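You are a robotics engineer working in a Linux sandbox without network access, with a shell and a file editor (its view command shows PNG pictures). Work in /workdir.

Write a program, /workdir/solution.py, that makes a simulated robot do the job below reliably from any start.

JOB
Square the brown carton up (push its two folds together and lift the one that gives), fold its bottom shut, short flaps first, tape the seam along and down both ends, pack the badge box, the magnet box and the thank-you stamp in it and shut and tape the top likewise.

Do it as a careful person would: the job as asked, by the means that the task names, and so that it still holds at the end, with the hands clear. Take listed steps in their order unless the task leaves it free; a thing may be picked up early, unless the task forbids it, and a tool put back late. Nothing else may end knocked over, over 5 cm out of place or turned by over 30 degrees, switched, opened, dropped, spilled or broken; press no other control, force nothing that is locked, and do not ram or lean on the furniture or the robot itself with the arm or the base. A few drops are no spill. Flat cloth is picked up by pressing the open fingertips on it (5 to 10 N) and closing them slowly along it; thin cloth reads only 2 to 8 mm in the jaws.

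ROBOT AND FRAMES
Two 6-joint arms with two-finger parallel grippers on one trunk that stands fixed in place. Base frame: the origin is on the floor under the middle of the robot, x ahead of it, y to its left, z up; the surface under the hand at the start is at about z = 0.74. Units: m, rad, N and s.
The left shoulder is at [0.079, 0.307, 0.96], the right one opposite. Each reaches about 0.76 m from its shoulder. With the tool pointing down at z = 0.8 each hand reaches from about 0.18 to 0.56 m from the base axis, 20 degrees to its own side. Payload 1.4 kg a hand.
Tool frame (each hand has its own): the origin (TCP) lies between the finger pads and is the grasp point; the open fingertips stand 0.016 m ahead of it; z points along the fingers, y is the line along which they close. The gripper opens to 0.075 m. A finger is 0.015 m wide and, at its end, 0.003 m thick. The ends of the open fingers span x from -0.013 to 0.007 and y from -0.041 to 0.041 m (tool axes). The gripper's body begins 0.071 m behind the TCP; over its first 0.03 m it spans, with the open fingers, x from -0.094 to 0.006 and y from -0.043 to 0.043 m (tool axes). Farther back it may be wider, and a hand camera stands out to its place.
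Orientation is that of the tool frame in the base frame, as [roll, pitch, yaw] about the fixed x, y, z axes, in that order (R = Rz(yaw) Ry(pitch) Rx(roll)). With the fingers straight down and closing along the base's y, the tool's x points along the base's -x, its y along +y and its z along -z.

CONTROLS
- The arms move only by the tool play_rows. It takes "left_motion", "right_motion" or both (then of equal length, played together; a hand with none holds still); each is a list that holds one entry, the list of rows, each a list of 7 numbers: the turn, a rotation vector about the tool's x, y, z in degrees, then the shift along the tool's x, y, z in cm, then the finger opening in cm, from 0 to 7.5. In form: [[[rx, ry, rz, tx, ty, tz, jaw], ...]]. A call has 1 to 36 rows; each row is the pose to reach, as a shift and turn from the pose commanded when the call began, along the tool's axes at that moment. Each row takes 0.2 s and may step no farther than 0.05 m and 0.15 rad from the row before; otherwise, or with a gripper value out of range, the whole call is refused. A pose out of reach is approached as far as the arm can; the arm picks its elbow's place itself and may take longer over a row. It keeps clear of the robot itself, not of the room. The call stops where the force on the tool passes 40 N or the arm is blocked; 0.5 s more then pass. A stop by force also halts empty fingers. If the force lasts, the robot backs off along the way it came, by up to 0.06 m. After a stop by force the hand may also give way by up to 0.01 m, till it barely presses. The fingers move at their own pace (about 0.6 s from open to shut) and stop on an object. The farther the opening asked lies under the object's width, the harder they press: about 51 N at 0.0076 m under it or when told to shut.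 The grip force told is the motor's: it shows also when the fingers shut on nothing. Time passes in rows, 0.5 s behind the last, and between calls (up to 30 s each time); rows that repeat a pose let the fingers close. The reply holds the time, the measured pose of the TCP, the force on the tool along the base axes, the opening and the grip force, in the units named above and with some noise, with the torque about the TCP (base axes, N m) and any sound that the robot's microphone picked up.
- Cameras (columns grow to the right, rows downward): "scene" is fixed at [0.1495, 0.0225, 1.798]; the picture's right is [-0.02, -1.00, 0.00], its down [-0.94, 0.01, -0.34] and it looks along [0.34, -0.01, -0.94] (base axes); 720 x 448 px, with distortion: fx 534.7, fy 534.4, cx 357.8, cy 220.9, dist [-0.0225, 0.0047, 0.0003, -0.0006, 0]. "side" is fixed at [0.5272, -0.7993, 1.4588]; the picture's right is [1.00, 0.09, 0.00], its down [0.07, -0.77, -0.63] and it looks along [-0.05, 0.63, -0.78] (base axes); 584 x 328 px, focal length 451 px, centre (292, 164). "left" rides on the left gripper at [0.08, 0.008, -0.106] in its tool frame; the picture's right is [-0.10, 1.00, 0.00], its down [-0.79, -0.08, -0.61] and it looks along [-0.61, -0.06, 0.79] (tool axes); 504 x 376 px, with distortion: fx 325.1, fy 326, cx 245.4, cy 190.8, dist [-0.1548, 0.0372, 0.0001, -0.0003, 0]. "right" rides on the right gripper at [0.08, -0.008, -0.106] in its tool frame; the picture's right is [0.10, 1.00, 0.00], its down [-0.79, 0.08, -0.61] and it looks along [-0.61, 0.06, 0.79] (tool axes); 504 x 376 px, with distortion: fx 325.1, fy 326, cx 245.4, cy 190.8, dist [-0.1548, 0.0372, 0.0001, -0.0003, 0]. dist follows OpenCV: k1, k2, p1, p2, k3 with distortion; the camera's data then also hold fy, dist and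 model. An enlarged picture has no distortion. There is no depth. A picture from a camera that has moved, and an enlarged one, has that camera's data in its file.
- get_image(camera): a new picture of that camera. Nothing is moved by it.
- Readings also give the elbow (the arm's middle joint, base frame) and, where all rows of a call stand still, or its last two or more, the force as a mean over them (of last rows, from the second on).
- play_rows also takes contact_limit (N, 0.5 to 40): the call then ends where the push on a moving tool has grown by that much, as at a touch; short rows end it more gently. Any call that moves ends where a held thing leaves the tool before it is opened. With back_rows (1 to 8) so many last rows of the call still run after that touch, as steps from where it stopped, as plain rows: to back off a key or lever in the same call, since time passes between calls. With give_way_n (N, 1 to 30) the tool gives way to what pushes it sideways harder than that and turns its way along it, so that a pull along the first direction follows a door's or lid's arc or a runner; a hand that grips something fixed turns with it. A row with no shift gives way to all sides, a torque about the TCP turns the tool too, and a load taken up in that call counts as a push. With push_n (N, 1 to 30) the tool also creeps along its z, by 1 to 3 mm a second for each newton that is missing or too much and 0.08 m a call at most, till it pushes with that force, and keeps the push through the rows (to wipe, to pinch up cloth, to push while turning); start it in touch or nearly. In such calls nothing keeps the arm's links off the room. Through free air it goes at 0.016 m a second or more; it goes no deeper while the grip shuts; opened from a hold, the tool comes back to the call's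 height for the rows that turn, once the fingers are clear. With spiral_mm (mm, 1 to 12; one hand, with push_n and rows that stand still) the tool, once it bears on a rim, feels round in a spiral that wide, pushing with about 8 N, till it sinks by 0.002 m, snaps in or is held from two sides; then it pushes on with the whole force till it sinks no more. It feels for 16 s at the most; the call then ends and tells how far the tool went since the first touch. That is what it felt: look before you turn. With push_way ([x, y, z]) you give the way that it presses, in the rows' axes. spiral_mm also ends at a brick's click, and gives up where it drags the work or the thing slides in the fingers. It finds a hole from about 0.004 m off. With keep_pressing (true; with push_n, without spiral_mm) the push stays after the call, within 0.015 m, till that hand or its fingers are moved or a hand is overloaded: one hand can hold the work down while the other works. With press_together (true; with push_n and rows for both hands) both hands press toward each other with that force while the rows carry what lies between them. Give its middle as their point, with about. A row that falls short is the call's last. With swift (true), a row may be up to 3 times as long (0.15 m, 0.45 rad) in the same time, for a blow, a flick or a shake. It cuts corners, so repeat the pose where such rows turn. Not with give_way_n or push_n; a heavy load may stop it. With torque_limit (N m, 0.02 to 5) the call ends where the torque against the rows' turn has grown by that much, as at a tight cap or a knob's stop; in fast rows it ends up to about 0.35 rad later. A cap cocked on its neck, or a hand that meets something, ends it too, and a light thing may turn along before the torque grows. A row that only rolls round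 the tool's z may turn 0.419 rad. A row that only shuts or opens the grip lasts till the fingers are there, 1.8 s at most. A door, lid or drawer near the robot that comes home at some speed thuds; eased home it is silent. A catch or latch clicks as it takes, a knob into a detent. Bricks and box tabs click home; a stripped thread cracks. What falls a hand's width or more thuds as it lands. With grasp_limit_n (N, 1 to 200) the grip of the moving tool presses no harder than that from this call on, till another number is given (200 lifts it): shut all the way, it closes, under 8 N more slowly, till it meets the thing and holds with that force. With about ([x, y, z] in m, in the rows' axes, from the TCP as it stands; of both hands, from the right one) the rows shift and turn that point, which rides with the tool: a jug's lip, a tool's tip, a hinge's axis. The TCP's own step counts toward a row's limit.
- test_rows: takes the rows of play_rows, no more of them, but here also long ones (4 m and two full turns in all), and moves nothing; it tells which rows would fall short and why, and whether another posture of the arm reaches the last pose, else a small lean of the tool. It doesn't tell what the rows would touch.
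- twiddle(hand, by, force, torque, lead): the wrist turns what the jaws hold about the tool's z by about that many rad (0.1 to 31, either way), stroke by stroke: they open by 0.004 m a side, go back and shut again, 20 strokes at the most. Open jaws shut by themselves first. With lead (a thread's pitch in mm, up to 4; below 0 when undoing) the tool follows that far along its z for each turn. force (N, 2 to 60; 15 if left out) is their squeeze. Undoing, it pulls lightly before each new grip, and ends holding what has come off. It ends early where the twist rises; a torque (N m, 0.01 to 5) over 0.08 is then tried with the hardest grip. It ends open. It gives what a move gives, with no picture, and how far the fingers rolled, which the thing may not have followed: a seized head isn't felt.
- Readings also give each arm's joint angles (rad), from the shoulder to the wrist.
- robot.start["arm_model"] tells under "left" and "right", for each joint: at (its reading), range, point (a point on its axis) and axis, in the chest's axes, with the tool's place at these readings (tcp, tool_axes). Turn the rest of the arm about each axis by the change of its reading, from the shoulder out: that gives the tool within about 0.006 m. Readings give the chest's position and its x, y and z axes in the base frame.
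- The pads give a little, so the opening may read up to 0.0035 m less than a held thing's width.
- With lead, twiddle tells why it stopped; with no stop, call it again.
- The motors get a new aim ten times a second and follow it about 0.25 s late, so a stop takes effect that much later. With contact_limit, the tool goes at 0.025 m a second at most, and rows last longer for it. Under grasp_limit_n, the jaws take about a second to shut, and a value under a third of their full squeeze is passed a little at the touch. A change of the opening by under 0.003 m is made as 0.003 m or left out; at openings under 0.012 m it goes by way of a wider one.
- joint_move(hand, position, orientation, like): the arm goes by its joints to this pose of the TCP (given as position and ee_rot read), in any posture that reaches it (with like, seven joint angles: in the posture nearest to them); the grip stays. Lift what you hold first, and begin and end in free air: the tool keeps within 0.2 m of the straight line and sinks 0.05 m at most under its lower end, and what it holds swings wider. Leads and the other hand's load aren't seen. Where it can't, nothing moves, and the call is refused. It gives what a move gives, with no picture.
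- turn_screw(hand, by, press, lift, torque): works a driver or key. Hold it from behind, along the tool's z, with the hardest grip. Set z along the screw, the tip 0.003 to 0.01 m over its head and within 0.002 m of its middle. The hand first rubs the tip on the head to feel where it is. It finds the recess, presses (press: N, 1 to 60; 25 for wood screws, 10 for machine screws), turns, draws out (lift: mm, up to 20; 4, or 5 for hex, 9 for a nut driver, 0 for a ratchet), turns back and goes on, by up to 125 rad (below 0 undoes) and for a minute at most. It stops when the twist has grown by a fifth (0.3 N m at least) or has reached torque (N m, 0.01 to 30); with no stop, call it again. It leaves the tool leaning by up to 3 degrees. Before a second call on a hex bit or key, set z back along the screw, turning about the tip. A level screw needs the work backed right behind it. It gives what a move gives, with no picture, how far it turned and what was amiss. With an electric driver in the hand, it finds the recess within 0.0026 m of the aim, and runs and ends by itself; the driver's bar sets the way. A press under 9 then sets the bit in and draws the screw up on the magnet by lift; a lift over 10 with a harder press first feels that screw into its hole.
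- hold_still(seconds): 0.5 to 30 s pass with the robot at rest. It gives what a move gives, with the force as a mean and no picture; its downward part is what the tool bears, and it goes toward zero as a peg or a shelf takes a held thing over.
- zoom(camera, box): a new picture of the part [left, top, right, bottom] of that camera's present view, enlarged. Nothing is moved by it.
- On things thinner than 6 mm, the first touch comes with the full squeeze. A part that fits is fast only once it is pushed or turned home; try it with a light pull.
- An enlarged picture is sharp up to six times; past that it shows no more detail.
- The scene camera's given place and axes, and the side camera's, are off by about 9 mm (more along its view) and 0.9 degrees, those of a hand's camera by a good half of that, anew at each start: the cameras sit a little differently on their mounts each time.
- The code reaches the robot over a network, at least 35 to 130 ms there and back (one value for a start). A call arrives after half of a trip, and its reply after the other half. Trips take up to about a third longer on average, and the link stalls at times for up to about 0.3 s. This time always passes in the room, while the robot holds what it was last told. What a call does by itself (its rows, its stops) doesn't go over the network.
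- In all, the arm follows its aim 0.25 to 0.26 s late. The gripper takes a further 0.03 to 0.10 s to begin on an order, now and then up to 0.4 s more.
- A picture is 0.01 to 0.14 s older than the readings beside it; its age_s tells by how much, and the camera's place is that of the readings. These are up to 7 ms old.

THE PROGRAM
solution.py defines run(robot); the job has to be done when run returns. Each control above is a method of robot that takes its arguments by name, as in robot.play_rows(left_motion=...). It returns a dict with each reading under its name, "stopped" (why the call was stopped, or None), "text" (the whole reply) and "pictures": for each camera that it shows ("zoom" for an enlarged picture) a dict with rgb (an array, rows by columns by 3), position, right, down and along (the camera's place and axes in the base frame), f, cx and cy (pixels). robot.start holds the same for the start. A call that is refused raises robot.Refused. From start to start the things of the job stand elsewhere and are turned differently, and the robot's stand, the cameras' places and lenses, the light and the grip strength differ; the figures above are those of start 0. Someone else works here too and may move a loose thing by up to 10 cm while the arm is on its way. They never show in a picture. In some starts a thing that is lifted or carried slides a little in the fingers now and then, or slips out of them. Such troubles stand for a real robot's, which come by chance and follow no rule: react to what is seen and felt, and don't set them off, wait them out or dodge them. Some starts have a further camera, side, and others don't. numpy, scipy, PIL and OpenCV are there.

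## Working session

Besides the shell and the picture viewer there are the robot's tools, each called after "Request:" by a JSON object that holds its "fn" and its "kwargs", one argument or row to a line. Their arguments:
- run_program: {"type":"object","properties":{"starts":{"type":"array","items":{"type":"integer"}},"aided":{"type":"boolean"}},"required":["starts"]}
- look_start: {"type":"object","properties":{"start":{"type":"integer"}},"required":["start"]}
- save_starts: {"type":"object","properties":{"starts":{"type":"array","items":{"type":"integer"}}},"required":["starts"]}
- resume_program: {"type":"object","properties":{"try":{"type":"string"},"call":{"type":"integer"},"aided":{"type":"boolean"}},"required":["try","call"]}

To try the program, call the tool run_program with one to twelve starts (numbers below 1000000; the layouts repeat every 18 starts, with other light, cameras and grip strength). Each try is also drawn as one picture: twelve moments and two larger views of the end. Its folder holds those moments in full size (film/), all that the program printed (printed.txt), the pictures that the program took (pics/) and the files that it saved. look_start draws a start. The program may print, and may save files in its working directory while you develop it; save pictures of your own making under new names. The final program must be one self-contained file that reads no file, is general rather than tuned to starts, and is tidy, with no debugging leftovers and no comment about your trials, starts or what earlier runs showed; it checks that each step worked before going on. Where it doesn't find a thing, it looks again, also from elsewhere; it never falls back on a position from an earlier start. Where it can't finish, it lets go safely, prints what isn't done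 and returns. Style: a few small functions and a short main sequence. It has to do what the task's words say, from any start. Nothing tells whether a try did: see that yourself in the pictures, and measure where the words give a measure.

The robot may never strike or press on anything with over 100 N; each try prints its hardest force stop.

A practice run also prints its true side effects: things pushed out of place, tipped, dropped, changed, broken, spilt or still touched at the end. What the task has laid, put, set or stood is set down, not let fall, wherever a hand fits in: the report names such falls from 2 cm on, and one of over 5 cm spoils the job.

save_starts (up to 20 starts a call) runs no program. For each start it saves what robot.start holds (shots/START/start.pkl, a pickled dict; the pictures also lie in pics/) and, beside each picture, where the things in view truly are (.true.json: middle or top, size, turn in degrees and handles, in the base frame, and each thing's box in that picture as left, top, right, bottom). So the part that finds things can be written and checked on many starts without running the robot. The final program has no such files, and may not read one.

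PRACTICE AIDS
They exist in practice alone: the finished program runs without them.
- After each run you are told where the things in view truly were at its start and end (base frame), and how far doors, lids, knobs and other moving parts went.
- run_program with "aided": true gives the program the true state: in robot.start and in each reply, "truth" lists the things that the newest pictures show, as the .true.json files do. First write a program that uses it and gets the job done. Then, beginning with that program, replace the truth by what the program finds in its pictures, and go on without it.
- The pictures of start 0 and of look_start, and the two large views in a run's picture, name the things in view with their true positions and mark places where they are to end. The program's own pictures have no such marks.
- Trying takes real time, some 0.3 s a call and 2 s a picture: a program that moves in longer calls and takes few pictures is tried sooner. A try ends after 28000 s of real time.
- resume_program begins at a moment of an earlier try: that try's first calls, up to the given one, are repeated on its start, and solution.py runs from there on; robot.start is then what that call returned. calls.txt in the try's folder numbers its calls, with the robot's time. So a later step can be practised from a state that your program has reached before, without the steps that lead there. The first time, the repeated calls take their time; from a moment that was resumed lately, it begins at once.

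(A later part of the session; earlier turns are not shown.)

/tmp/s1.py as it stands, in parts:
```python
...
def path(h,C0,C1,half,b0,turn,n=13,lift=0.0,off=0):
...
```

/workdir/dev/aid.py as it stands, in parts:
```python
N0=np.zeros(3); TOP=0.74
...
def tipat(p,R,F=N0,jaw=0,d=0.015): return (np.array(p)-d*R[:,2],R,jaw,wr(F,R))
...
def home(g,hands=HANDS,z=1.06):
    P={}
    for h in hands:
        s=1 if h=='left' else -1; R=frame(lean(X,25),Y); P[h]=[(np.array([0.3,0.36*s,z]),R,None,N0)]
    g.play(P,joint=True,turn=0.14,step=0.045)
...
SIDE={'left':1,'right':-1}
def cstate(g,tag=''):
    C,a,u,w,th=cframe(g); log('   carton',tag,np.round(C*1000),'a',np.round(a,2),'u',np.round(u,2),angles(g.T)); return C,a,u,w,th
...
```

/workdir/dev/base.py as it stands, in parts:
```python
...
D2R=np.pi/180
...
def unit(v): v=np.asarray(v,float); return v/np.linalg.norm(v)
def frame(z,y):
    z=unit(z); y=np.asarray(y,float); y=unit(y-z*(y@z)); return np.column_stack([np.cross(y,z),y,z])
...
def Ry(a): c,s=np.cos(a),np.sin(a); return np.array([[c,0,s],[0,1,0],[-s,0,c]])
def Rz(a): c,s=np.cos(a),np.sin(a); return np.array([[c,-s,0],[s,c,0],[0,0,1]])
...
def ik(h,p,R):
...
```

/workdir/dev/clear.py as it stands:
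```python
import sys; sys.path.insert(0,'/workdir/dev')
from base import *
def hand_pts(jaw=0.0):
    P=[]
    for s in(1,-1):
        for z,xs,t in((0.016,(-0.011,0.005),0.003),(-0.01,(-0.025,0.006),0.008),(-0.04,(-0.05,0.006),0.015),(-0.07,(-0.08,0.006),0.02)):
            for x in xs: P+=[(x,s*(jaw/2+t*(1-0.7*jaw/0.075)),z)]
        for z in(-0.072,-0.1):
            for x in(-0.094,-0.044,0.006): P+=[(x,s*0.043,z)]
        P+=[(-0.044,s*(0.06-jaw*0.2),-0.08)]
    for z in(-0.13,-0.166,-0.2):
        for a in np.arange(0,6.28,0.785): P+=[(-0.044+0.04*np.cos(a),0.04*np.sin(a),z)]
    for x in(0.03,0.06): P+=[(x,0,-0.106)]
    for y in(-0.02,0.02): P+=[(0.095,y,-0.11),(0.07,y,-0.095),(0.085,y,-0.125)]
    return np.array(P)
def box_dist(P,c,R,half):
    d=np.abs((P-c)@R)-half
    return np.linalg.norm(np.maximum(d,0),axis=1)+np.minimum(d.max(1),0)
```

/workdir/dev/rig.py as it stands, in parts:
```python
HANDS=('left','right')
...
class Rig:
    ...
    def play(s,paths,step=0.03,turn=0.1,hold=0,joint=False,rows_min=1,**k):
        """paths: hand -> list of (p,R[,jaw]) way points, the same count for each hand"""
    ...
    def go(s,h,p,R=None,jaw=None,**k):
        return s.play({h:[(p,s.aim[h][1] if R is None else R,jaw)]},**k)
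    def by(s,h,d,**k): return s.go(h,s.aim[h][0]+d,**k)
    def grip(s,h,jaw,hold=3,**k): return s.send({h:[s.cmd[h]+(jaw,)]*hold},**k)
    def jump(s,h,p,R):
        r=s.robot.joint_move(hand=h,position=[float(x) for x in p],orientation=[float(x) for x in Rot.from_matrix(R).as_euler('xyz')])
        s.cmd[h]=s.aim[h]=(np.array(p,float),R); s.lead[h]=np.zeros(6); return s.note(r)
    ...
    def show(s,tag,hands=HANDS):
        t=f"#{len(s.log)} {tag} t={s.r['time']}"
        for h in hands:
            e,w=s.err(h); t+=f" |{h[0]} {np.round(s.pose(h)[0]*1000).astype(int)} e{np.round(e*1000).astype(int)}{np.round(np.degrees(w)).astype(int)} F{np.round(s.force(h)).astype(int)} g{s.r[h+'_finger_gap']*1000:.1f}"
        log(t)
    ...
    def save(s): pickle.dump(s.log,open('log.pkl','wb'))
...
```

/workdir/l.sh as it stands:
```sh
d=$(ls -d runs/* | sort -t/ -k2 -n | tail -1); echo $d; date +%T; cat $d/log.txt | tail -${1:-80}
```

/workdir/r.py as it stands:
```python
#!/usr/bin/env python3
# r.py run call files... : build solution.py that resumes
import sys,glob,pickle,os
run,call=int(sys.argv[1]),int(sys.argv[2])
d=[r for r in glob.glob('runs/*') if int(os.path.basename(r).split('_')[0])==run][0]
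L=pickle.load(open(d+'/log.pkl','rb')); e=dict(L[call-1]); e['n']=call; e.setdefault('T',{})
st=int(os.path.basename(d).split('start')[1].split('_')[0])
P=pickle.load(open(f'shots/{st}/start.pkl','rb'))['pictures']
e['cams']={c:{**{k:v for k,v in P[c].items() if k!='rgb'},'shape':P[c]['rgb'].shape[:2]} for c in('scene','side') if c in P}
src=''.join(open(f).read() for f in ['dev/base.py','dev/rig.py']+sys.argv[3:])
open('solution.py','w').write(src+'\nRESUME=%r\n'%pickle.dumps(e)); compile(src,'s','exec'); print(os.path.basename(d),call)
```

```bash
cd /workdir && ./l.sh 30 && ./m.py -c 3 -w 520
```

```text
runs/024_start1
00:12:00
#55 zero t=108.3 |l [366 163 812] e[ -6   2 -10][0 1 0] F[ 0 -1 -2] g0.0 |r [ 403 -217  931] e[  3  -5 -16][-1  1  0] F[ 0 -1 -2] g0.0
   carton  [388. -20. 818.] a [ 0.99  0.14 -0.  ] u [-0.14  0.99 -0.01] bB=0 fB=0 lB=-0 rB=-0 bT=0 fT=0 lT=0 rT=-0 bW=97 lW=83 rW=83
  ?? unreachable left [0.3596 0.1325 0.8316] [ 0.0142  0.9023  2.661  -1.5935  0.5751  1.7129]
  ?? unreachable left [0.3642 0.0998 0.8316] [ 0.1414  0.9207  2.6324 -1.6456  0.6939  1.79  ]
  ?? unreachable left [0.3642 0.0998 0.8316] [ 0.1414  0.9207  2.6324 -1.6456  0.6939  1.79  ]
#61 pressed t=115.8 |l [360 103 815] e[ -4   3 -17][1 7 0] F[-2  8  3] g40.2 |r [ 399 -147  830] e[ 0 -4 -2][ 0  0 -1] F[ 1 -7  2] g40.2
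  ?? unreachable left [0.3642 0.0998 0.8436] [ 0.1414  0.8539  2.6546 -1.6009  0.6939  1.79  ]
#62 turned t=120.4 |l [409 119 880] e[-4 -3 -3][ 0  0 -1] F[-3  1  0] g40.2 |r [ 416 -122  888] e[3 0 4][ 1 -1 -1] F[-3 -3  2] g40.2
   carton  [390. -18. 834.] a [ 0.99  0.14 -0.  ] u [-0.14  0.98  0.15] bB=0 fB=1 lB=-0 rB=0 bT=0 fT=1 lT=0 rT=-0 bW=68 lW=112 rW=112
#66 let go t=123.5 |l [414 165 872] e[0 0 1][0 0 0] F[-3 -1  0] g40.2 |r [ 416 -164  873] e[2 1 1][0 0 0] F[-2  1  1] g40.2
   carton  [397. -33. 818.] a [ 1.   0.1 -0. ] u [-0.1   0.99 -0.01] bB=0 fB=1 lB=-0 rB=0 bT=0 fT=1 lT=0 rT=-0 bW=91 lW=89 rW=89
runs/024_start1 7 (1560, 1029)
```

View /workdir/v/m.png

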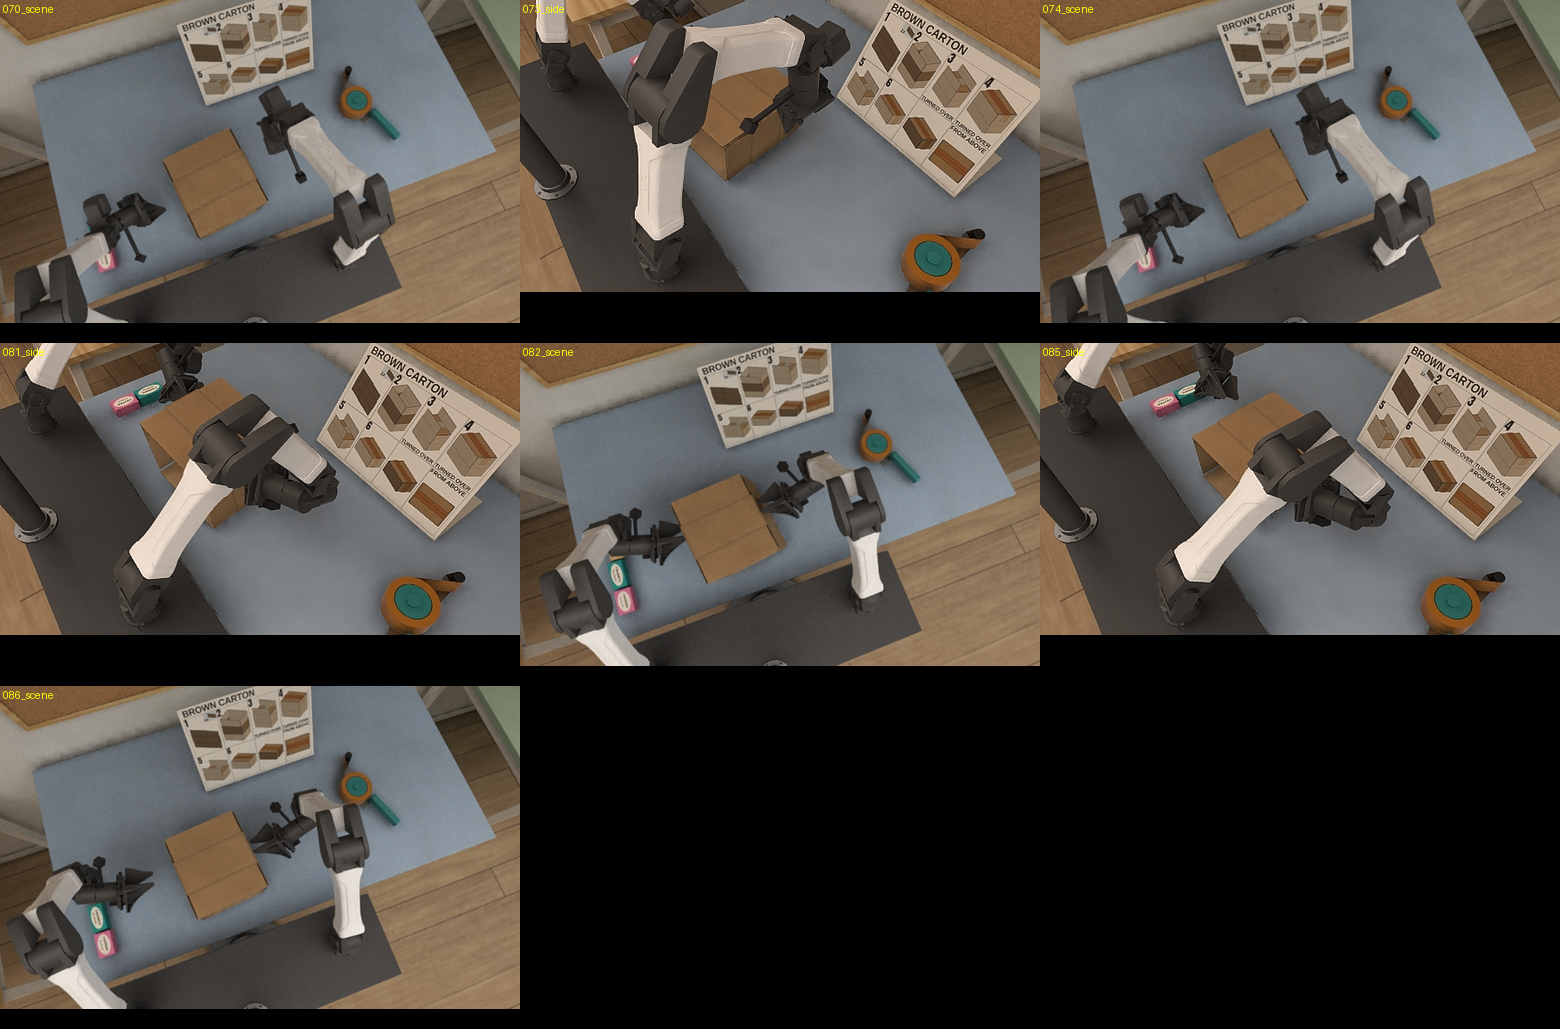

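```bash
cd /workdir && cat > /tmp/s2.py <<'E'
import sys; sys.path.insert(0,'/workdir/dev')
from clear import *
def pose(f,g0,g1,tau,yaw0,yaw1,pw=1):
    psi=90*f*D2R; Rc=Rz((yaw0+(yaw1-yaw0)*f**pw)*D2R)@Ry(psi)  # columns a,u,w
    gl=np.array([-0.1155,-0.11,0.065]); low=np.array([0.1255,-0.11,-0.075])
    p=g0+(g1-g0)*f; p=np.array([p[0],p[1],0.742+(Rc@(gl-low))[2]])
    z=Rc@[np.sin(tau*D2R),0,-np.cos(tau*D2R)]
    return p,frame(z,Rc[:,1]),p-Rc@gl,Rc
for tau in(25,35,45,55):
  for x0 in(0.39,0.42):
    for pw in(0.7,1,1.5):
        g0=np.array([x0-0.1155,-0.13]); Rf=Rz(-68*D2R)@Ry(np.pi/2); g1=(np.array([0.395,0.03,0])+Rf@[-0.1155,-0.11,0.065])[:2]
        L=[pose(f,g0,g1,tau,0,-68,pw) for f in np.linspace(0,1,11)]
        far=max((c+R@[sa*0.1255,su*0.11,sw*0.075])[0] for _,_,c,R in L for sa in(1,-1) for su in(1,-1) for sw in(1,-1))
        print(tau,x0,pw,np.round([ik('right',p,R)[1] for p,R,_,_ in L],2),round(far,3))
E
python3 /tmp/s2.py
```

```text
25 0.39 0.7 [ 0.74  0.62  0.39  0.21  0.08  0.   -0.02 -0.    0.07  0.18  0.35] 0.586
25 0.39 1 [ 0.74  0.65  0.4   0.2   0.05 -0.05 -0.09 -0.08 -0.    0.13  0.35] 0.571
25 0.39 1.5 [ 0.74  0.66  0.41  0.19  0.01 -0.12 -0.18 -0.18 -0.1   0.06  0.35] 0.549
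25 0.42 0.7 [ 0.81  0.63  0.38  0.19  0.06 -0.02 -0.05 -0.02  0.05  0.17  0.35] 0.607
25 0.42 1 [ 0.81  0.66  0.39  0.18  0.02 -0.08 -0.12 -0.1  -0.02  0.13  0.35] 0.591
25 0.42 1.5 [ 0.81  0.67  0.4   0.17 -0.02 -0.15 -0.22 -0.2  -0.12  0.05  0.35] 0.567
35 0.39 0.7 [0.61 0.72 0.46 0.27 0.13 0.05 0.01 0.03 0.1  0.22 0.39] 0.586
35 0.39 1 [ 0.61  0.77  0.5   0.29  0.13  0.02 -0.04 -0.03  0.04  0.18  0.39] 0.571
35 0.39 1.5 [ 0.61  0.8   0.53  0.31  0.12 -0.02 -0.1  -0.11 -0.04  0.12  0.39] 0.549
35 0.42 0.7 [ 0.67  0.75  0.47  0.27  0.12  0.03 -0.01  0.01  0.09  0.21  0.39] 0.607
35 0.42 1 [ 0.67  0.79  0.51  0.29  0.11 -0.   -0.06 -0.04  0.03  0.17  0.39] 0.591
35 0.42 1.5 [ 0.67  0.82  0.54  0.3   0.1  -0.04 -0.13 -0.13 -0.05  0.11  0.39] 0.567
45 0.39 0.7 [0.49 0.81 0.53 0.32 0.17 0.08 0.03 0.04 0.11 0.22 0.39] 0.586
45 0.39 1 [0.49 0.77 0.6  0.37 0.2  0.07 0.01 0.01 0.07 0.19 0.39] 0.571
45 0.39 1.5 [ 0.49  0.74  0.65  0.42  0.22  0.07 -0.03 -0.05  0.01  0.15  0.39] 0.549
45 0.42 0.7 [0.53 0.86 0.56 0.33 0.17 0.07 0.02 0.03 0.1  0.22 0.39] 0.607
45 0.42 1 [ 0.53  0.82  0.63  0.38  0.19  0.06 -0.01 -0.01  0.06  0.19  0.39] 0.591
45 0.42 1.5 [ 0.53  0.79  0.68  0.43  0.21  0.05 -0.04 -0.06 -0.    0.14  0.39] 0.567
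55 0.39 0.7 [0.37 0.73 0.58 0.36 0.2  0.1  0.04 0.05 0.1  0.21 0.37] 0.586
55 0.39 1 [0.37 0.66 0.69 0.44 0.25 0.12 0.04 0.03 0.08 0.19 0.37] 0.571
55 0.39 1.5 [ 0.37  0.62  0.77  0.52  0.31  0.15  0.04 -0.    0.04  0.16  0.37] 0.549
55 0.42 0.7 [0.4  0.76 0.63 0.38 0.21 0.09 0.04 0.04 0.09 0.2  0.37] 0.607
55 0.42 1 [0.4  0.69 0.74 0.47 0.26 0.12 0.03 0.02 0.07 0.18 0.37] 0.591
55 0.42 1.5 [ 0.4   0.66  0.82  0.55  0.32  0.14  0.03 -0.01  0.03  0.15  0.37] 0.567
```

```bash
cd /workdir && cat >> dev/aid.py <<'E'
def stand(g,C,a,u,goal=np.array([0.395,0.03,0.]),yaw1=-68,tau=45):
    h='right'; yaw0=np.arctan2(a[1],a[0])/D2R; gl=np.array([-0.1135,-0.11,0.063]); low=np.array([0.1255,-0.11,-0.075])
    zl=np.array([np.sin(tau*D2R),0,-np.cos(tau*D2R)]); Rl=frame(zl,Y); R0=Rz(yaw0*D2R); g0=C+R0@gl; g1=goal+Rz(yaw1*D2R)@Ry(np.pi/2)@gl
    def at(f):
        Rc=Rz((yaw0+(yaw1-yaw0)*f**0.8)*D2R)@Ry(np.pi/2*f); p=g0+(g1-g0)*np.array([f**5,f,0])-0.015*np.sin(np.pi*f)*X; p[2]=0.742+(Rc@(gl-low))[2]
        return p,Rc@Rl
    R=R0@Rl
    g.play({h:[(g0-0.05*R[:,2]+0.03*Z,R,3.5,N0)]},joint=True,turn=0.14,step=0.045); g.go(h,g0-0.035*R[:,2],hold=1); g.go(h,g0,step=0.01,hold=1); g.show('in',[h]); cstate(g)
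    g.grip(h,0,hold=3); g.show('pinch',[h]); cstate(g)
    for k in range(3):
        g.play({h:[at(f) for f in np.linspace(0,1,13)[1+4*k:5+4*k]]},step=0.015,turn=0.07,hold=1); g.show('up',[h]); cstate(g)
    g.grip(h,3.0,hold=2); g.by(h,-0.05*g.aim[h][1][:,2]); g.show('out',[h])
E
cat > dev/e16.py <<'E'
def run(robot):
    g=Rig(robot)
    for h in HANDS: g.jump(h,g.aim[h][0]+0.03*Z,g.aim[h][1])
    home(g)
    g.show('zero'); C,a,u,w,th=cstate(g)
    stand(g,C,a,u); cstate(g); g.save()
E
./r.py 23 53 dev/gun.py dev/aid.py dev/e16.py
```

```text
023_start1 53
```

Request:
{"fn": "resume_program", "kwargs": {
  "try": "023_start1",
  "call": 53,
  "aided": true
}}

```text
start 1: the program ran to its end; ended at 130 s after 26 calls; force stops 0; side effects: none; picture: runs/025_start1/film.png
truly, at the start (base frame, m): brown carton middle [0.357, -0.127, 0.742], turned -89.0 degrees; badge box middle [0.262, 0.081, 0.755], turned 151.0 degrees; brown carton inside top [0.312, -0.127, 0.818], turned -89.0 degrees; magnet box middle [0.373, 0.115, 0.757], turned -135.0 degrees; thank-you stamp middle [0.578, -0.041, 0.752], turned -154.0 degrees; brown carton back wall middle [0.358, -0.277, 0.751], turned to 178.0 degrees (shut 90.0, open 0.0); brown carton back bottom flap middle [0.269, -0.277, 0.751], turned to 0.0 degrees (shut 90.0, open 0.0); brown carton front bottom flap middle [0.268, -0.128, 0.742], turned to 0.0 degrees (shut 90.0, open 0.0); brown carton left wall middle [0.356, -0.092, 0.748], turned to 2.0 degrees (shut 90.0, open 0.0); brown carton back top flap middle [0.447, -0.276, 0.751], turned to 0.0 degrees (shut 90.0, open 0.0); brown carton left bottom flap middle [0.271, -0.092, 0.748], turned to 0.0 degrees (shut 90.0,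 open 0.0); brown carton front top flap middle [0.445, -0.126, 0.742], turned to 0.0 degrees (shut 90.0, open 0.0); brown carton left top flap middle [0.441, -0.091, 0.748], turned to 0.0 degrees (shut 90.0, open 0.0); teal tape gun middle [0.479, -0.595, 0.769], turned 20.0 degrees
truly, at the end (base frame, m): brown carton middle [0.404, 0.005, 0.742], turned -77.0 degrees; badge box middle [0.294, 0.38, 0.755], turned 180.0 degrees; magnet box middle [0.38, 0.38, 0.757], turned -179.0 degrees; thank-you stamp middle [0.46, 0.373, 0.752], turned 176.0 degrees; brown carton back bottom flap middle [0.323, -0.037, 0.894], turned to 0.1 degrees (shut 90.0, open 0.0); brown carton back wall middle [0.41, -0.016, 0.894], turned to 98.6 degrees (shut 90.0, open 0.0); brown carton right bottom flap middle [0.35, -0.134, 0.817], turned to -0.0 degrees (shut 90.0, open 0.0); brown carton right wall middle [0.433, -0.114, 0.818], turned to 81.4 degrees (shut 90.0, open 0.0); brown carton back top flap middle [0.496, 0.004, 0.894], turned to 0.0 degrees (shut 90.0, open 0.0); brown carton right top flap middle [0.516, -0.095, 0.817], turned to -0.0 degrees (shut 90.0, open 0.0); brown carton left bottom flap middle [0.298, 0.083, 0.818], turned to -0.0 degrees (shut 90.0, open 0.0); brown carton front bottom flap middle [0.318, -0.015, 0.742], turned to 0.4 degrees (shut 90.0, open 0.0); brown carton left wall middle [0.381, 0.103, 0.818], turned to 81.4 degrees (shut 90.0, open 0.0); brown carton left top flap middle [0.464, 0.123, 0.818], turned to 0.3 degrees (shut 90.0, open 0.0); brown carton front top flap middle [0.491, 0.026, 0.742], turned to 0.0 degrees (shut 90.0, open 0.0)
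truly, parts that move: brown carton back wall turns from 90 (shut) to 0 (open) degrees: 178 at the start, 97.2 to 178 on the way, 98.6 at the end; brown carton back bottom flap turns from 90 (shut) to 0 (open) degrees: 0 at the start, 0 to 9.5 on the way, 0.1 at the end; brown carton front bottom flap turns from 90 (shut) to 0 (open) degrees: 0 at the start, 0 to 0.4 on the way, 0.4 at the end; brown carton left wall turns from 90 (shut) to 0 (open) degrees: 2 at the start, 2 to 82.8 on the way, 81.4 at the end; brown carton back top flap turns from 90 (shut) to 0 (open) degrees: 0 at the start, 0 to 0 on the way, 0 at the end; brown carton left bottom flap turns from 90 (shut) to 0 (open) degrees: 0 at the start, 0 to 0 on the way, -0 at the end; brown carton front top flap turns from 90 (shut) to 0 (open) degrees: 0 at the start, 0 to 0 on the way, 0 at the end; brown carton left top flap turns from 90 (shut) to 0 (open) degrees: 0 at the start, 0 to 0.3 on the way, 0.3 at the end
```

```bash
cd /workdir && ./l.sh 30 && ./m.py -c 3 -w 440 -k side -s 1
```

```text
runs/025_start1
00:14:51
#56 zero t=110.6 |l [ 305  354 1065] e[ 5 -6  5][ 0 -3  0] F[-1  0 -2] g0.0 |r [ 298 -363 1062] e[-2 -3  2][-1  0 -1] F[1 1 1] g0.0
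   carton  [388. -20. 818.] a [ 0.99  0.14 -0.  ] u [-0.14  0.99 -0.01] bB=0 fB=0 lB=-0 rB=-0 bT=0 fT=0 lT=0 rT=-0 bW=97 lW=83 rW=83
#61 in t=116.0 |r [ 294 -144  884] e[4 1 3][ 0 -1  0] F[-1  0  4] g35.1
   carton  [406.  -4. 818.] a [ 0.97  0.23 -0.  ] u [-0.23  0.97 -0.02] bB=10 fB=0 lB=-0 rB=-0 bT=0 fT=0 lT=0 rT=-0 bW=98 lW=82 rW=82
#64 pinch t=117.5 |r [ 292 -144  880] e[ 2  2 -1][0 0 0] F[-1  0  1] g0.0
   carton  [407.  -5. 818.] a [ 0.97  0.23 -0.  ] u [-0.23  0.97 -0.01] bB=0 fB=0 lB=-0 rB=-0 bT=0 fT=0 lT=0 rT=-0 bW=99 lW=81 rW=81
#67 up t=121.0 |r [ 278 -120  979] e[ 0  0 -2][0 0 0] F[-2  0 -2] g0.0
   carton  [407.  -5. 818.] a [ 0.97  0.23 -0.  ] u [-0.23  0.97 -0.01] bB=0 fB=0 lB=-0 rB=-0 bT=0 fT=0 lT=0 rT=-0 bW=99 lW=81 rW=81
#70 up t=124.3 |r [ 281  -94 1017] e[ 0  1 -1][0 0 1] F[-1  0  0] g0.0
   carton  [407.  -5. 818.] a [ 0.97  0.23 -0.  ] u [-0.23  0.97 -0.01] bB=0 fB=0 lB=-0 rB=-0 bT=0 fT=0 lT=0 rT=-0 bW=99 lW=81 rW=81
#73 up t=127.6 |r [316 -69 978] e[-1  0 -2][0 0 0] F[0 0 2] g0.0
   carton  [407.  -5. 818.] a [ 0.97  0.23 -0.  ] u [-0.23  0.97 -0.01] bB=0 fB=0 lB=-0 rB=-0 bT=0 fT=0 lT=0 rT=-0 bW=99 lW=81 rW=81
#77 out t=129.9 |r [ 334 -100 1018] e[4 2 2][ 0 -1 -1] F[-2  0  0] g30.0
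   carton  [407.  -5. 818.] a [ 0.97  0.23 -0.  ] u [-0.23  0.97 -0.01] bB=0 fB=0 lB=-0 rB=-0 bT=0 fT=0 lT=0 rT=-0 bW=99 lW=81 rW=81
runs/025_start1 6 (1320, 580)
```

View /workdir/v/m.png

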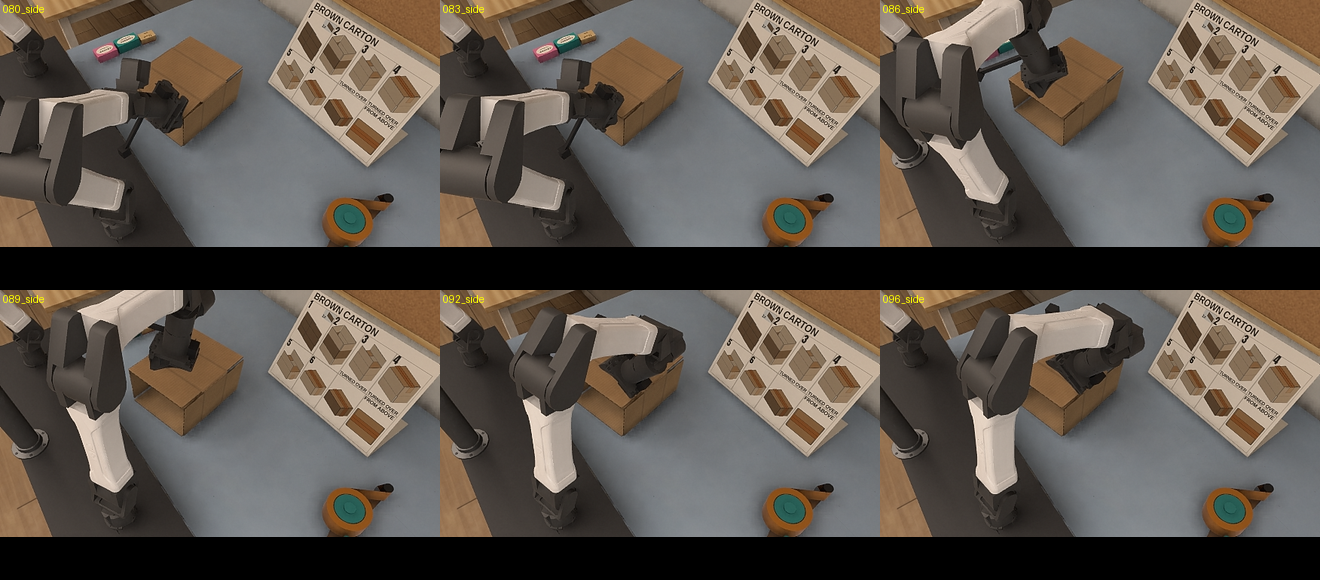

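```bash
cd /workdir && python3 - <<'E'
s=open('dev/aid.py').read()
s=s.replace("def stand(g,C,a,u,goal","def stand(g,C,a,u,th,goal")
s=s.replace("g0=C+R0@gl; g1","g0=C+R0@gl+0.063*np.cos(th*D2R)*u; g1")
s=s.replace("g.play({h:[(g0-0.05*R[:,2]+0.03*Z,R,3.5,N0)]},joint=True,turn=0.14,step=0.045); g.go(h,g0-0.035*R[:,2],hold=1); g.go(h,g0,step=0.01,hold=1)","g.play({h:[(g0+0.08*Z,R,3.0,N0)]},joint=True,turn=0.14,step=0.045); g.go(h,g0+0.04*Z+0.006*a,hold=1); g.play({h:[(g0,R,None,-3*Z)]},step=0.007,hold=1)")
s=s.replace("        return p,Rc@Rl\n","        return p,Rc@Rl,None,N0\n")
open('dev/aid.py','w').write(s)
E
sed -i 's/stand(g,C,a,u)/stand(g,C,a,u,th)/' dev/e16.py; ./r.py 23 53 dev/gun.py dev/aid.py dev/e16.py
```

```text
023_start1 53
```

Request:
{"fn": "resume_program", "kwargs": {
  "try": "023_start1",
  "call": 53,
  "aided": true
}}

```text
start 1: the program ran to its end; ended at 130 s after 26 calls; force stops 0; side effects: none; picture: runs/026_start1/film.png
truly, at the start (base frame, m): brown carton middle [0.357, -0.127, 0.742], turned -89.0 degrees; badge box middle [0.262, 0.081, 0.755], turned 151.0 degrees; brown carton inside top [0.312, -0.127, 0.818], turned -89.0 degrees; magnet box middle [0.373, 0.115, 0.757], turned -135.0 degrees; thank-you stamp middle [0.578, -0.041, 0.752], turned -154.0 degrees; brown carton back wall middle [0.358, -0.277, 0.751], turned to 178.0 degrees (shut 90.0, open 0.0); brown carton back bottom flap middle [0.269, -0.277, 0.751], turned to 0.0 degrees (shut 90.0, open 0.0); brown carton front bottom flap middle [0.268, -0.128, 0.742], turned to 0.0 degrees (shut 90.0, open 0.0); brown carton left wall middle [0.356, -0.092, 0.748], turned to 2.0 degrees (shut 90.0, open 0.0); brown carton back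 top flap middle [0.447, -0.276, 0.751], turned to 0.0 degrees (shut 90.0, open 0.0); brown carton left bottom flap middle [0.271, -0.092, 0.748], turned to 0.0 degrees (shut 90.0, open 0.0); brown carton front top flap middle [0.445, -0.126, 0.742], turned to 0.0 degrees (shut 90.0, open 0.0); brown carton left top flap middle [0.441, -0.091, 0.748], turned to 0.0 degrees (shut 90.0, open 0.0); teal tape gun middle [0.479, -0.595, 0.769], turned 20.0 degrees
truly, at the end (base frame, m): brown carton middle [0.393, 0.002, 0.742], turned -82.0 degrees; badge box middle [0.294, 0.38, 0.755], turned 180.0 degrees; magnet box middle [0.38, 0.38, 0.757], turned -179.0 degrees; thank-you stamp middle [0.46, 0.373, 0.752], turned 176.0 degrees; brown carton back bottom flap middle [0.308, -0.028, 0.889], turned to 8.8 degrees (shut 90.0, open 0.0); brown carton back wall middle [0.395, -0.015, 0.894], turned to 97.0 degrees (shut 90.0, open 0.0); brown carton right bottom flap middle [0.326, -0.13, 0.818], turned to -1.1 degrees (shut 90.0, open 0.0); brown carton right wall middle [0.41, -0.117, 0.818], turned to 83.0 degrees (shut 90.0, open 0.0); brown carton back top flap middle [0.483, -0.003, 0.894], turned to 0.0 degrees (shut 90.0, open 0.0); brown carton right top flap middle [0.494, -0.105, 0.818], turned to -0.0 degrees (shut 90.0, open 0.0); brown carton left bottom flap middle [0.294, 0.092, 0.818], turned to -0.0 degrees (shut 90.0, open 0.0); brown carton left wall middle [0.378, 0.104, 0.818], turned to 83.0 degrees (shut 90.0, open 0.0); brown carton front bottom flap middle [0.305, -0.01, 0.743], turned to 1.3 degrees (shut 90.0, open 0.0); brown carton left top flap middle [0.462, 0.116, 0.818], turned to 0.3 degrees (shut 90.0, open 0.0); brown carton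 front top flap middle [0.48, 0.015, 0.742], turned to 0.1 degrees (shut 90.0, open 0.0)
truly, parts that move: brown carton back wall turns from 90 (shut) to 0 (open) degrees: 178 at the start, 97 to 178 on the way, 97 at the end; brown carton back bottom flap turns from 90 (shut) to 0 (open) degrees: 0 at the start, 0 to 24.4 on the way, 8.8 at the end; brown carton front bottom flap turns from 90 (shut) to 0 (open) degrees: 0 at the start, 0 to 4.5 on the way, 1.3 at the end; brown carton left wall turns from 90 (shut) to 0 (open) degrees: 2 at the start, 2 to 83 on the way, 83 at the end; brown carton back top flap turns from 90 (shut) to 0 (open) degrees: 0 at the start, 0 to 0 on the way, 0 at the end; brown carton left bottom flap turns from 90 (shut) to 0 (open) degrees: 0 at the start, 0 to 0 on the way, -0 at the end; brown carton front top flap turns from 90 (shut) to 0 (open) degrees: 0 at the start, 0 to 0.1 on the way, 0.1 at the end; brown carton left top flap turns from 90 (shut) to 0 (open) degrees: 0 at the start, 0 to 0.3 on the way, 0.3 at the end
```

```bash
cd /workdir && ./l.sh 30 && ./m.py -c 3 -w 440 -k side -s 1
```

```text
runs/026_start1
00:15:59
#56 zero t=110.6 |l [ 305  354 1066] e[ 5 -6  6][ 0 -3  0] F[-1  0 -2] g0.0 |r [ 298 -363 1062] e[-2 -3  2][-1  0 -1] F[1 1 1] g0.0
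   carton  [388. -20. 818.] a [ 0.99  0.14 -0.  ] u [-0.14  0.99 -0.01] bB=0 fB=0 lB=-0 rB=-0 bT=0 fT=0 lT=0 rT=-0 bW=97 lW=83 rW=83
#61 in t=116.0 |r [ 292 -144  882] e[ 2 -7  1][-2 -1 -1] F[-1 -3  8] g30.0
   carton  [384. -24. 820.] a [0.99 0.14 0.04] u [-0.14  0.99 -0.02] bB=24 fB=2 lB=-0 rB=-2 bT=0 fT=0 lT=0 rT=-0 bW=100 lW=80 rW=80
#64 pinch t=117.5 |r [ 292 -144  880] e[ 2 -7 -1][-1 -1 -1] F[ 0 -2  6] g0.0
   carton  [388. -11. 821.] a [0.99 0.15 0.08] u [-0.15  0.99 -0.01] bB=21 fB=4 lB=-0 rB=-1 bT=0 fT=0 lT=0 rT=-0 bW=100 lW=80 rW=80
#67 up t=121.0 |r [ 275 -116  978] e[-1 -1 -3][-1  0  0] F[-2 -2 -2] g0.0
   carton  [393.  -6. 818.] a [ 0.99  0.14 -0.  ] u [-0.14  0.99 -0.01] bB=9 fB=1 lB=-0 rB=-1 bT=0 fT=0 lT=0 rT=-0 bW=97 lW=83 rW=83
#70 up t=124.3 |r [ 280  -93 1016] e[ 0 -1 -2][-1  0  0] F[ 0 -1  0] g0.0
   carton  [393.  -6. 818.] a [ 0.99  0.14 -0.  ] u [-0.14  0.99 -0.01] bB=9 fB=1 lB=-0 rB=-1 bT=0 fT=0 lT=0 rT=-0 bW=97 lW=83 rW=83
#73 up t=127.6 |r [315 -69 979] e[-1  0 -2][-1  0  0] F[1 1 1] g0.0
   carton  [393.  -6. 818.] a [ 0.99  0.14 -0.  ] u [-0.14  0.99 -0.01] bB=9 fB=1 lB=-0 rB=-1 bT=0 fT=0 lT=0 rT=-0 bW=97 lW=83 rW=83
#77 out t=129.9 |r [ 335 -101 1018] e[5 2 2][ 0 -1 -1] F[-2  0 -1] g30.0
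   carton  [393.  -6. 818.] a [ 0.99  0.14 -0.  ] u [-0.14  0.99 -0.01] bB=9 fB=1 lB=-0 rB=-1 bT=0 fT=0 lT=0 rT=-0 bW=97 lW=83 rW=83
runs/026_start1 6 (1320, 580)
```

View /workdir/v/m.png

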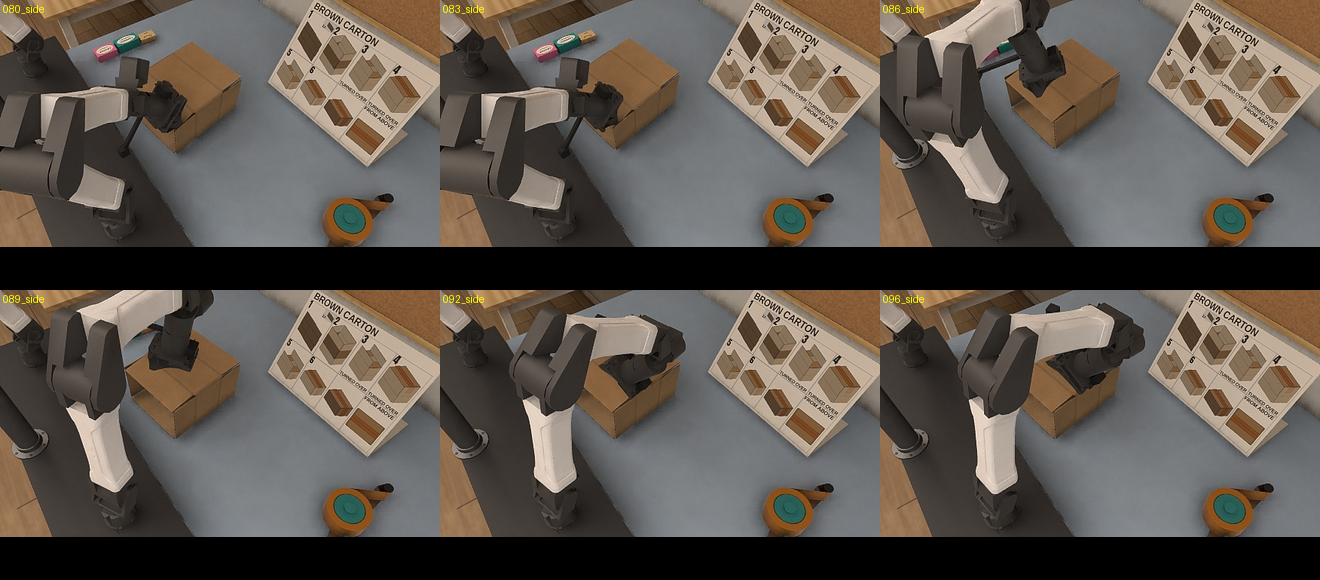

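```bash
cd /workdir && cat > /tmp/s3.py <<'E'
import sys; sys.path.insert(0,'/workdir/dev')
from clear import *
HP=hand_pts(0)
def ev(h,P0,P1,half,yaw,b0,b1,dn0,fw0,dn1,fw1):
    s=1 if h=='left' else -1; v=Rz(yaw*D2R)@Y; fw=np.cross(v,Z); M=[];CL=[];Q=[]
    for f in np.linspace(0,1,7):
        dn=dn0+(dn1-dn0)*f; ff=fw0+(fw1-fw0)*f; b=(b0+(b1-b0)*f)*D2R
        z=unit(-s*v-dn*Z+ff*fw); e=-fw*np.cos(b)+Z*np.sin(b); R=frame(z,np.cross(z,e)); C=P0+(P1-P0)*f; p=C+s*half*v-0.017*z
        q,m=ik(h,p,R); P=p+HP@R.T; far=HP[:,2]<-0.02; M.append(m); Q.append(q); CL.append(min(P[:,2].min()-0.74,(s*((P[far]-C)@v)-half).min()))
    return np.round(M,2),np.round(np.array(CL)*1000),np.round(np.array(Q)[:,5],1)
for dn,fw in((0.5,0.3),(0.6,0.4),(0.7,0.3),(0.4,0.5)):
  for b0,b1 in((0,90),(30,120)):
    for h in('left','right'):
        print(dn,fw,b0,h,*ev(h,np.array([0.353,-0.025,0.815]),np.array([0.37,0,0.925]),0.11,8,b0,b1,dn,fw,dn,0))
E
python3 /tmp/s3.py
```

```text
0.5 0.3 0 left [0.37 0.41 0.45 0.49 0.45 0.28 0.11] [41. 42. 43. 45. 46. 47. 48.] [0.9 1.1 1.3 1.4 1.6 1.8 1.9]
0.5 0.3 0 right [0.43 0.43 0.42 0.42 0.43 0.43 0.44] [41. 42. 43. 45. 46. 47. 48.] [0.2 0.4 0.5 0.7 0.9 1.1 1.3]
0.5 0.3 30 left [ 0.35  0.37  0.24  0.04 -0.16 -0.34 -0.52] [43. 44. 46. 48. 47. 46. 45.] [1.4 1.6 1.8 2.  2.2 2.4 2.6]
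0.5 0.3 30 right [0.43 0.42 0.42 0.42 0.43 0.37 0.16] [43. 44. 46. 48. 47. 46. 45.] [0.7 0.9 1.1 1.3 1.5 1.7 1.9]
0.6 0.4 0 left [0.33 0.38 0.43 0.48 0.46 0.3  0.13] [37. 38. 40. 41. 43. 44. 46.] [0.9 1.1 1.2 1.4 1.6 1.8 1.9]
0.6 0.4 0 right [0.53 0.51 0.51 0.5  0.5  0.51 0.51] [37. 38. 40. 41. 43. 44. 46.] [0.3 0.5 0.6 0.8 1.  1.2 1.4]
0.6 0.4 30 left [ 0.3   0.32  0.22  0.02 -0.17 -0.35 -0.52] [39. 41. 43. 44. 44. 43. 42.] [1.4 1.6 1.8 2.  2.2 2.4 2.6]
0.6 0.4 30 right [0.52 0.51 0.5  0.5  0.49 0.29 0.09] [39. 41. 43. 44. 44. 43. 42.] [0.8 1.  1.2 1.4 1.6 1.8 2. ]
0.7 0.3 0 left [0.44 0.49 0.53 0.57 0.57 0.36 0.14] [36. 36. 37. 38. 40. 41. 43.] [0.8 1.  1.1 1.3 1.5 1.7 1.9]
0.7 0.3 0 right [0.58 0.58 0.57 0.57 0.57 0.58 0.58] [36. 36. 37. 38. 40. 41. 43.] [0.2 0.3 0.5 0.7 0.9 1.2 1.4]
0.7 0.3 30 left [ 0.4   0.43  0.38  0.15 -0.09 -0.32 -0.53] [36. 38. 40. 42. 42. 40. 39.] [1.3 1.5 1.7 1.9 2.1 2.4 2.6]
0.7 0.3 30 right [0.57 0.57 0.57 0.57 0.52 0.27 0.02] [36. 38. 40. 42. 42. 40. 39.] [0.6 0.8 1.  1.3 1.5 1.8 2. ]
0.4 0.5 0 left [0.06 0.25 0.31 0.36 0.24 0.14 0.07] [40. 43. 45. 47. 49. 50. 51.] [1.1 1.3 1.5 1.7 1.8 1.9 2. ]
0.4 0.5 0 right [0.41 0.38 0.36 0.35 0.34 0.35 0.36] [40. 43. 45. 47. 49. 50. 51.] [0.6 0.7 0.8 1.  1.1 1.2 1.3]
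0.4 0.5 30 left [-0.1   0.07 -0.05 -0.22 -0.36 -0.47 -0.54] [32. 36. 47. 47. 48. 48. 48.] [1.7 1.9 2.1 2.3 2.4 2.5 2.6]
0.4 0.5 30 right [0.4  0.37 0.35 0.34 0.34 0.35 0.25] [32. 36. 47. 47. 48. 48. 48.] [1.1 1.3 1.4 1.5 1.6 1.7 1.8]
```

```bash
cd /workdir && cat >> dev/aid.py <<'E'
def rolled(h,p,z,q6):
    R=frame(z,Y if abs(unit(z)[1])<0.9 else Z)
    for i in range(5): R=R@Rz(SIDE[h]*(q6-ik(h,p,R)[0][5]))
    return R
def swing(g,path,v,half,roll=(-0.7,0.7),F=3,look=()):
    """path: list of grip centres"""
    def at(C,f,gap,F):
        out={}
        for h,s in SIDE.items():
            z=unit(-s*v-0.6*Z+0.3*np.cross(v,Z)); p=C+s*(half+gap)*v; out[h]=tipat(p,rolled(h,p,z,roll[0]+(roll[1]-roll[0])*f),-s*F*v,0,0.017)
        return out
    def run(L,**k): return g.play({h:[x[h] for x in L] for h in HANDS},**k)
    C0,C1=path[0][0],path[-1][0]
    run([at(C0+0.1*Z,0,0.05,0)],joint=True,turn=0.14,step=0.045); run([at(C0,0,0.03,0)],hold=1); run([at(C0,0,0.0,0)],step=0.008); run([at(C0,0,0,F)],rows_min=2,hold=1); g.show('pressed'); cstate(g)
    for C,f in path[1:]:
        run([at(C,f,0,F)],step=0.012,turn=0.08,hold=1); g.show('turn'); cstate(g)
    run([at(C1,1,0.01,0),at(C1,1,0.04,0)],step=0.01); g.show('let go')
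E
python3 - <<'E'
import sys; sys.path.insert(0,'/workdir/dev')
from base import *
for h in('left','right'):
    R=frame(unit([0.3,0,-1]),Y); p=np.array([0.4,0.1*(1 if h=='left' else -1),0.85]); print(h,ik(h,p,R)[0][5],ik(h,p,R@Rz(0.1))[0][5])
E
cat > dev/e16.py <<'E'
def run(robot):
    g=Rig(robot)
    for h in HANDS: g.jump(h,g.aim[h][0]+0.03*Z,g.aim[h][1])
    g.show('zero'); C,a,u,w,th=cstate(g); P=C-0.033*a; Q=np.array([0.37,0,0.925])
    swing(g,[(P,0),(P+(Q-P)*0.35,0.3),(P+(Q-P)*0.7,0.6),(Q,1),(Q-0.024*Z,1)],unit(u*[1,1,0]),0.11); cstate(g); g.save()
E
./r.py 23 53 dev/gun.py dev/aid.py dev/e16.py
```

```text
left 0.5202801490314337 0.4299771820132923
right 0.5202801490314337 0.6110236419480775
023_start1 53
```

```bash
cd /workdir && sed -i 's/R=R@Rz(SIDE\[h\]\*(q6/R=R@Rz(-SIDE[h]*(q6/' dev/aid.py && ./r.py 23 53 dev/gun.py dev/aid.py dev/e16.py
```

```text
023_start1 53
```

Request:
{"fn": "resume_program", "kwargs": {
  "try": "023_start1",
  "call": 53,
  "aided": true
}}

```text
start 1: the program ran to its end; ended at 126 s after 25 calls; force stops 0; side effects: none; picture: runs/027_start1/film.png
truly, at the start (base frame, m): brown carton middle [0.357, -0.127, 0.742], turned -89.0 degrees; badge box middle [0.262, 0.081, 0.755], turned 151.0 degrees; brown carton inside top [0.312, -0.127, 0.818], turned -89.0 degrees; magnet box middle [0.373, 0.115, 0.757], turned -135.0 degrees; thank-you stamp middle [0.578, -0.041, 0.752], turned -154.0 degrees; brown carton back wall middle [0.358, -0.277, 0.751], turned to 178.0 degrees (shut 90.0, open 0.0); brown carton back bottom flap middle [0.269, -0.277, 0.751], turned to 0.0 degrees (shut 90.0, open 0.0); brown carton front bottom flap middle [0.268, -0.128, 0.742], turned to 0.0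 degrees (shut 90.0, open 0.0); brown carton left wall middle [0.356, -0.092, 0.748], turned to 2.0 degrees (shut 90.0, open 0.0); brown carton back top flap middle [0.447, -0.276, 0.751], turned to 0.0 degrees (shut 90.0, open 0.0); brown carton left bottom flap middle [0.271, -0.092, 0.748], turned to 0.0 degrees (shut 90.0, open 0.0); brown carton front top flap middle [0.445, -0.126, 0.742], turned to 0.0 degrees (shut 90.0, open 0.0); brown carton left top flap middle [0.441, -0.091, 0.748], turned to 0.0 degrees (shut 90.0, open 0.0); teal tape gun middle [0.479, -0.595, 0.769], turned 20.0 degrees
truly, at the end (base frame, m): brown carton middle [0.379, 0.017, 0.742], turned -84.0 degrees; badge box middle [0.294, 0.38, 0.755], turned 180.0 degrees; magnet box middle [0.38, 0.38, 0.757], turned -179.0 degrees; thank-you stamp middle [0.46, 0.373, 0.752], turned 176.0 degrees; brown carton left wall middle [0.37, 0.113, 0.817], turned to 77.8 degrees (shut 90.0, open 0.0); brown carton right wall middle [0.393, -0.11, 0.817], turned to 77.8 degrees (shut 90.0, open 0.0); brown carton left bottom flap middle [0.285, 0.104, 0.817], turned to -0.0 degrees (shut 90.0, open 0.0); brown carton right bottom flap middle [0.308, -0.118, 0.816], turned to -0.0 degrees (shut 90.0, open 0.0); brown carton right top flap middle [0.477, -0.101, 0.816], turned to -0.0 degrees (shut 90.0, open 0.0); brown carton left top flap middle [0.454, 0.121, 0.817], turned to 0.3 degrees (shut 90.0, open 0.0); brown carton back wall middle [0.383, -0.014, 0.892], turned to 102.2 degrees (shut 90.0, open 0.0); brown carton back bottom flap middle [0.294, -0.023, 0.892], turned to 0.0 degrees (shut 90.0, open 0.0); brown carton back top flap middle [0.471, -0.005, 0.892], turned to 0.0 degrees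 (shut 90.0, open 0.0); brown carton front bottom flap middle [0.291, 0.008, 0.742], turned to 0.3 degrees (shut 90.0, open 0.0); brown carton front top flap middle [0.468, 0.026, 0.742], turned to 0.0 degrees (shut 90.0, open 0.0); leaflet middle [0.786, -0.284, 0.873], turned -89.0 degrees
truly, parts that move: brown carton back wall turns from 90 (shut) to 0 (open) degrees: 178 at the start, 97.2 to 178 on the way, 102.2 at the end; brown carton back bottom flap turns from 90 (shut) to 0 (open) degrees: 0 at the start, 0 to 0 on the way, 0 at the end; brown carton front bottom flap turns from 90 (shut) to 0 (open) degrees: 0 at the start, 0 to 0.3 on the way, 0.3 at the end; brown carton left wall turns from 90 (shut) to 0 (open) degrees: 2 at the start, 2 to 82.8 on the way, 77.8 at the end; brown carton back top flap turns from 90 (shut) to 0 (open) degrees: 0 at the start, 0 to 0 on the way, 0 at the end; brown carton left bottom flap turns from 90 (shut) to 0 (open) degrees: 0 at the start, 0 to 0 on the way, -0 at the end; brown carton front top flap turns from 90 (shut) to 0 (open) degrees: 0 at the start, 0 to 0 on the way, 0 at the end; brown carton left top flap turns from 90 (shut) to 0 (open) degrees: 0 at the start, 0 to 0.3 on the way, 0.3 at the end
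```

```bash
cd /workdir && ./l.sh 30 && ./m.py -c 3 -w 440 -k side -s 1
```

```text
runs/027_start1
00:18:05
#55 zero t=108.2 |l [365 163 812] e[ -7   1 -10][0 1 0] F[-1 -1 -2] g0.0 |r [ 403 -216  932] e[  3  -5 -15][-1  1  0] F[ 0 -1 -2] g0.0
   carton  [388. -20. 818.] a [ 0.99  0.14 -0.  ] u [-0.14  0.99 -0.01] bB=0 fB=0 lB=-0 rB=-0 bT=0 fT=0 lT=0 rT=-0 bW=97 lW=83 rW=83
#61 pressed t=114.9 |l [333 100 823] e[ 0  2 -4][0 1 1] F[-2  5  2] g0.0 |r [ 366 -150  823] e[-2 -2 -3][0 1 0] F[ 2 -4 -1] g0.0
   carton  [388. -19. 818.] a [ 0.99  0.14 -0.  ] u [-0.14  0.99 -0.02] bB=0 fB=0 lB=-0 rB=-0 bT=0 fT=0 lT=0 rT=-0 bW=97 lW=83 rW=83
#64 turn t=117.3 |l [338 105 866] e[ 0 -1  2][ 0 -1  0] F[-1  2 -2] g0.0 |r [ 373 -143  860] e[ 0 -3 -4][-1  0  0] F[ 0 -4 -1] g0.0
   carton  [385. -12. 823.] a [ 0.99  0.12 -0.  ] u [-0.12  0.99 -0.06] bB=0 fB=0 lB=-0 rB=-0 bT=0 fT=0 lT=0 rT=-0 bW=97 lW=83 rW=83
#67 turn t=119.6 |l [344 113 903] e[ 0 -1  1][ 0 -1  0] F[ 0  2 -1] g0.0 |r [ 376 -132  895] e[-3 -1 -6][-1  0  0] F[ 1 -2 -2] g0.0
   carton  [378.   1. 824.] a [ 1.    0.07 -0.  ] u [-0.07  1.   -0.06] bB=0 fB=0 lB=-0 rB=-0 bT=0 fT=0 lT=0 rT=-0 bW=100 lW=80 rW=80
#70 turn t=122.3 |l [345 117 936] e[-4 -6  2][-1  0 -1] F[-2  0 -1] g0.0 |r [ 378 -119  933] e[-5  4  0][1 1 1] F[ 0  0 -2] g0.0
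   carton  [381.   2. 816.] a [ 0.99  0.1  -0.  ] u [-0.1   0.99 -0.01] bB=0 fB=0 lB=-0 rB=-0 bT=0 fT=0 lT=0 rT=-0 bW=102 lW=78 rW=78
#73 turn t=123.8 |l [347 116 912] e[-2 -6  2][-1  0 -1] F[ 0 -1  1] g0.0 |r [ 378 -119  912] e[-5  5  3][1 2 1] F[ 0 -1  0] g0.0
   carton  [381.   2. 816.] a [ 0.99  0.1  -0.  ] u [-0.1   0.99 -0.01] bB=0 fB=0 lB=-0 rB=-0 bT=0 fT=0 lT=0 rT=-0 bW=102 lW=78 rW=78
#76 let go t=125.5 |l [342 161 907] e[-1 -1 -3][0 0 0] F[-2  0  0] g0.0 |r [ 388 -162  908] e[-1  1 -2][0 0 0] F[-3  2  0] g0.0
   carton  [381.   2. 816.] a [ 0.99  0.1  -0.  ] u [-0.1   0.99 -0.01] bB=0 fB=0 lB=-0 rB=-0 bT=0 fT=0 lT=0 rT=-0 bW=102 lW=78 rW=78
runs/027_start1 6 (1320, 580)
```

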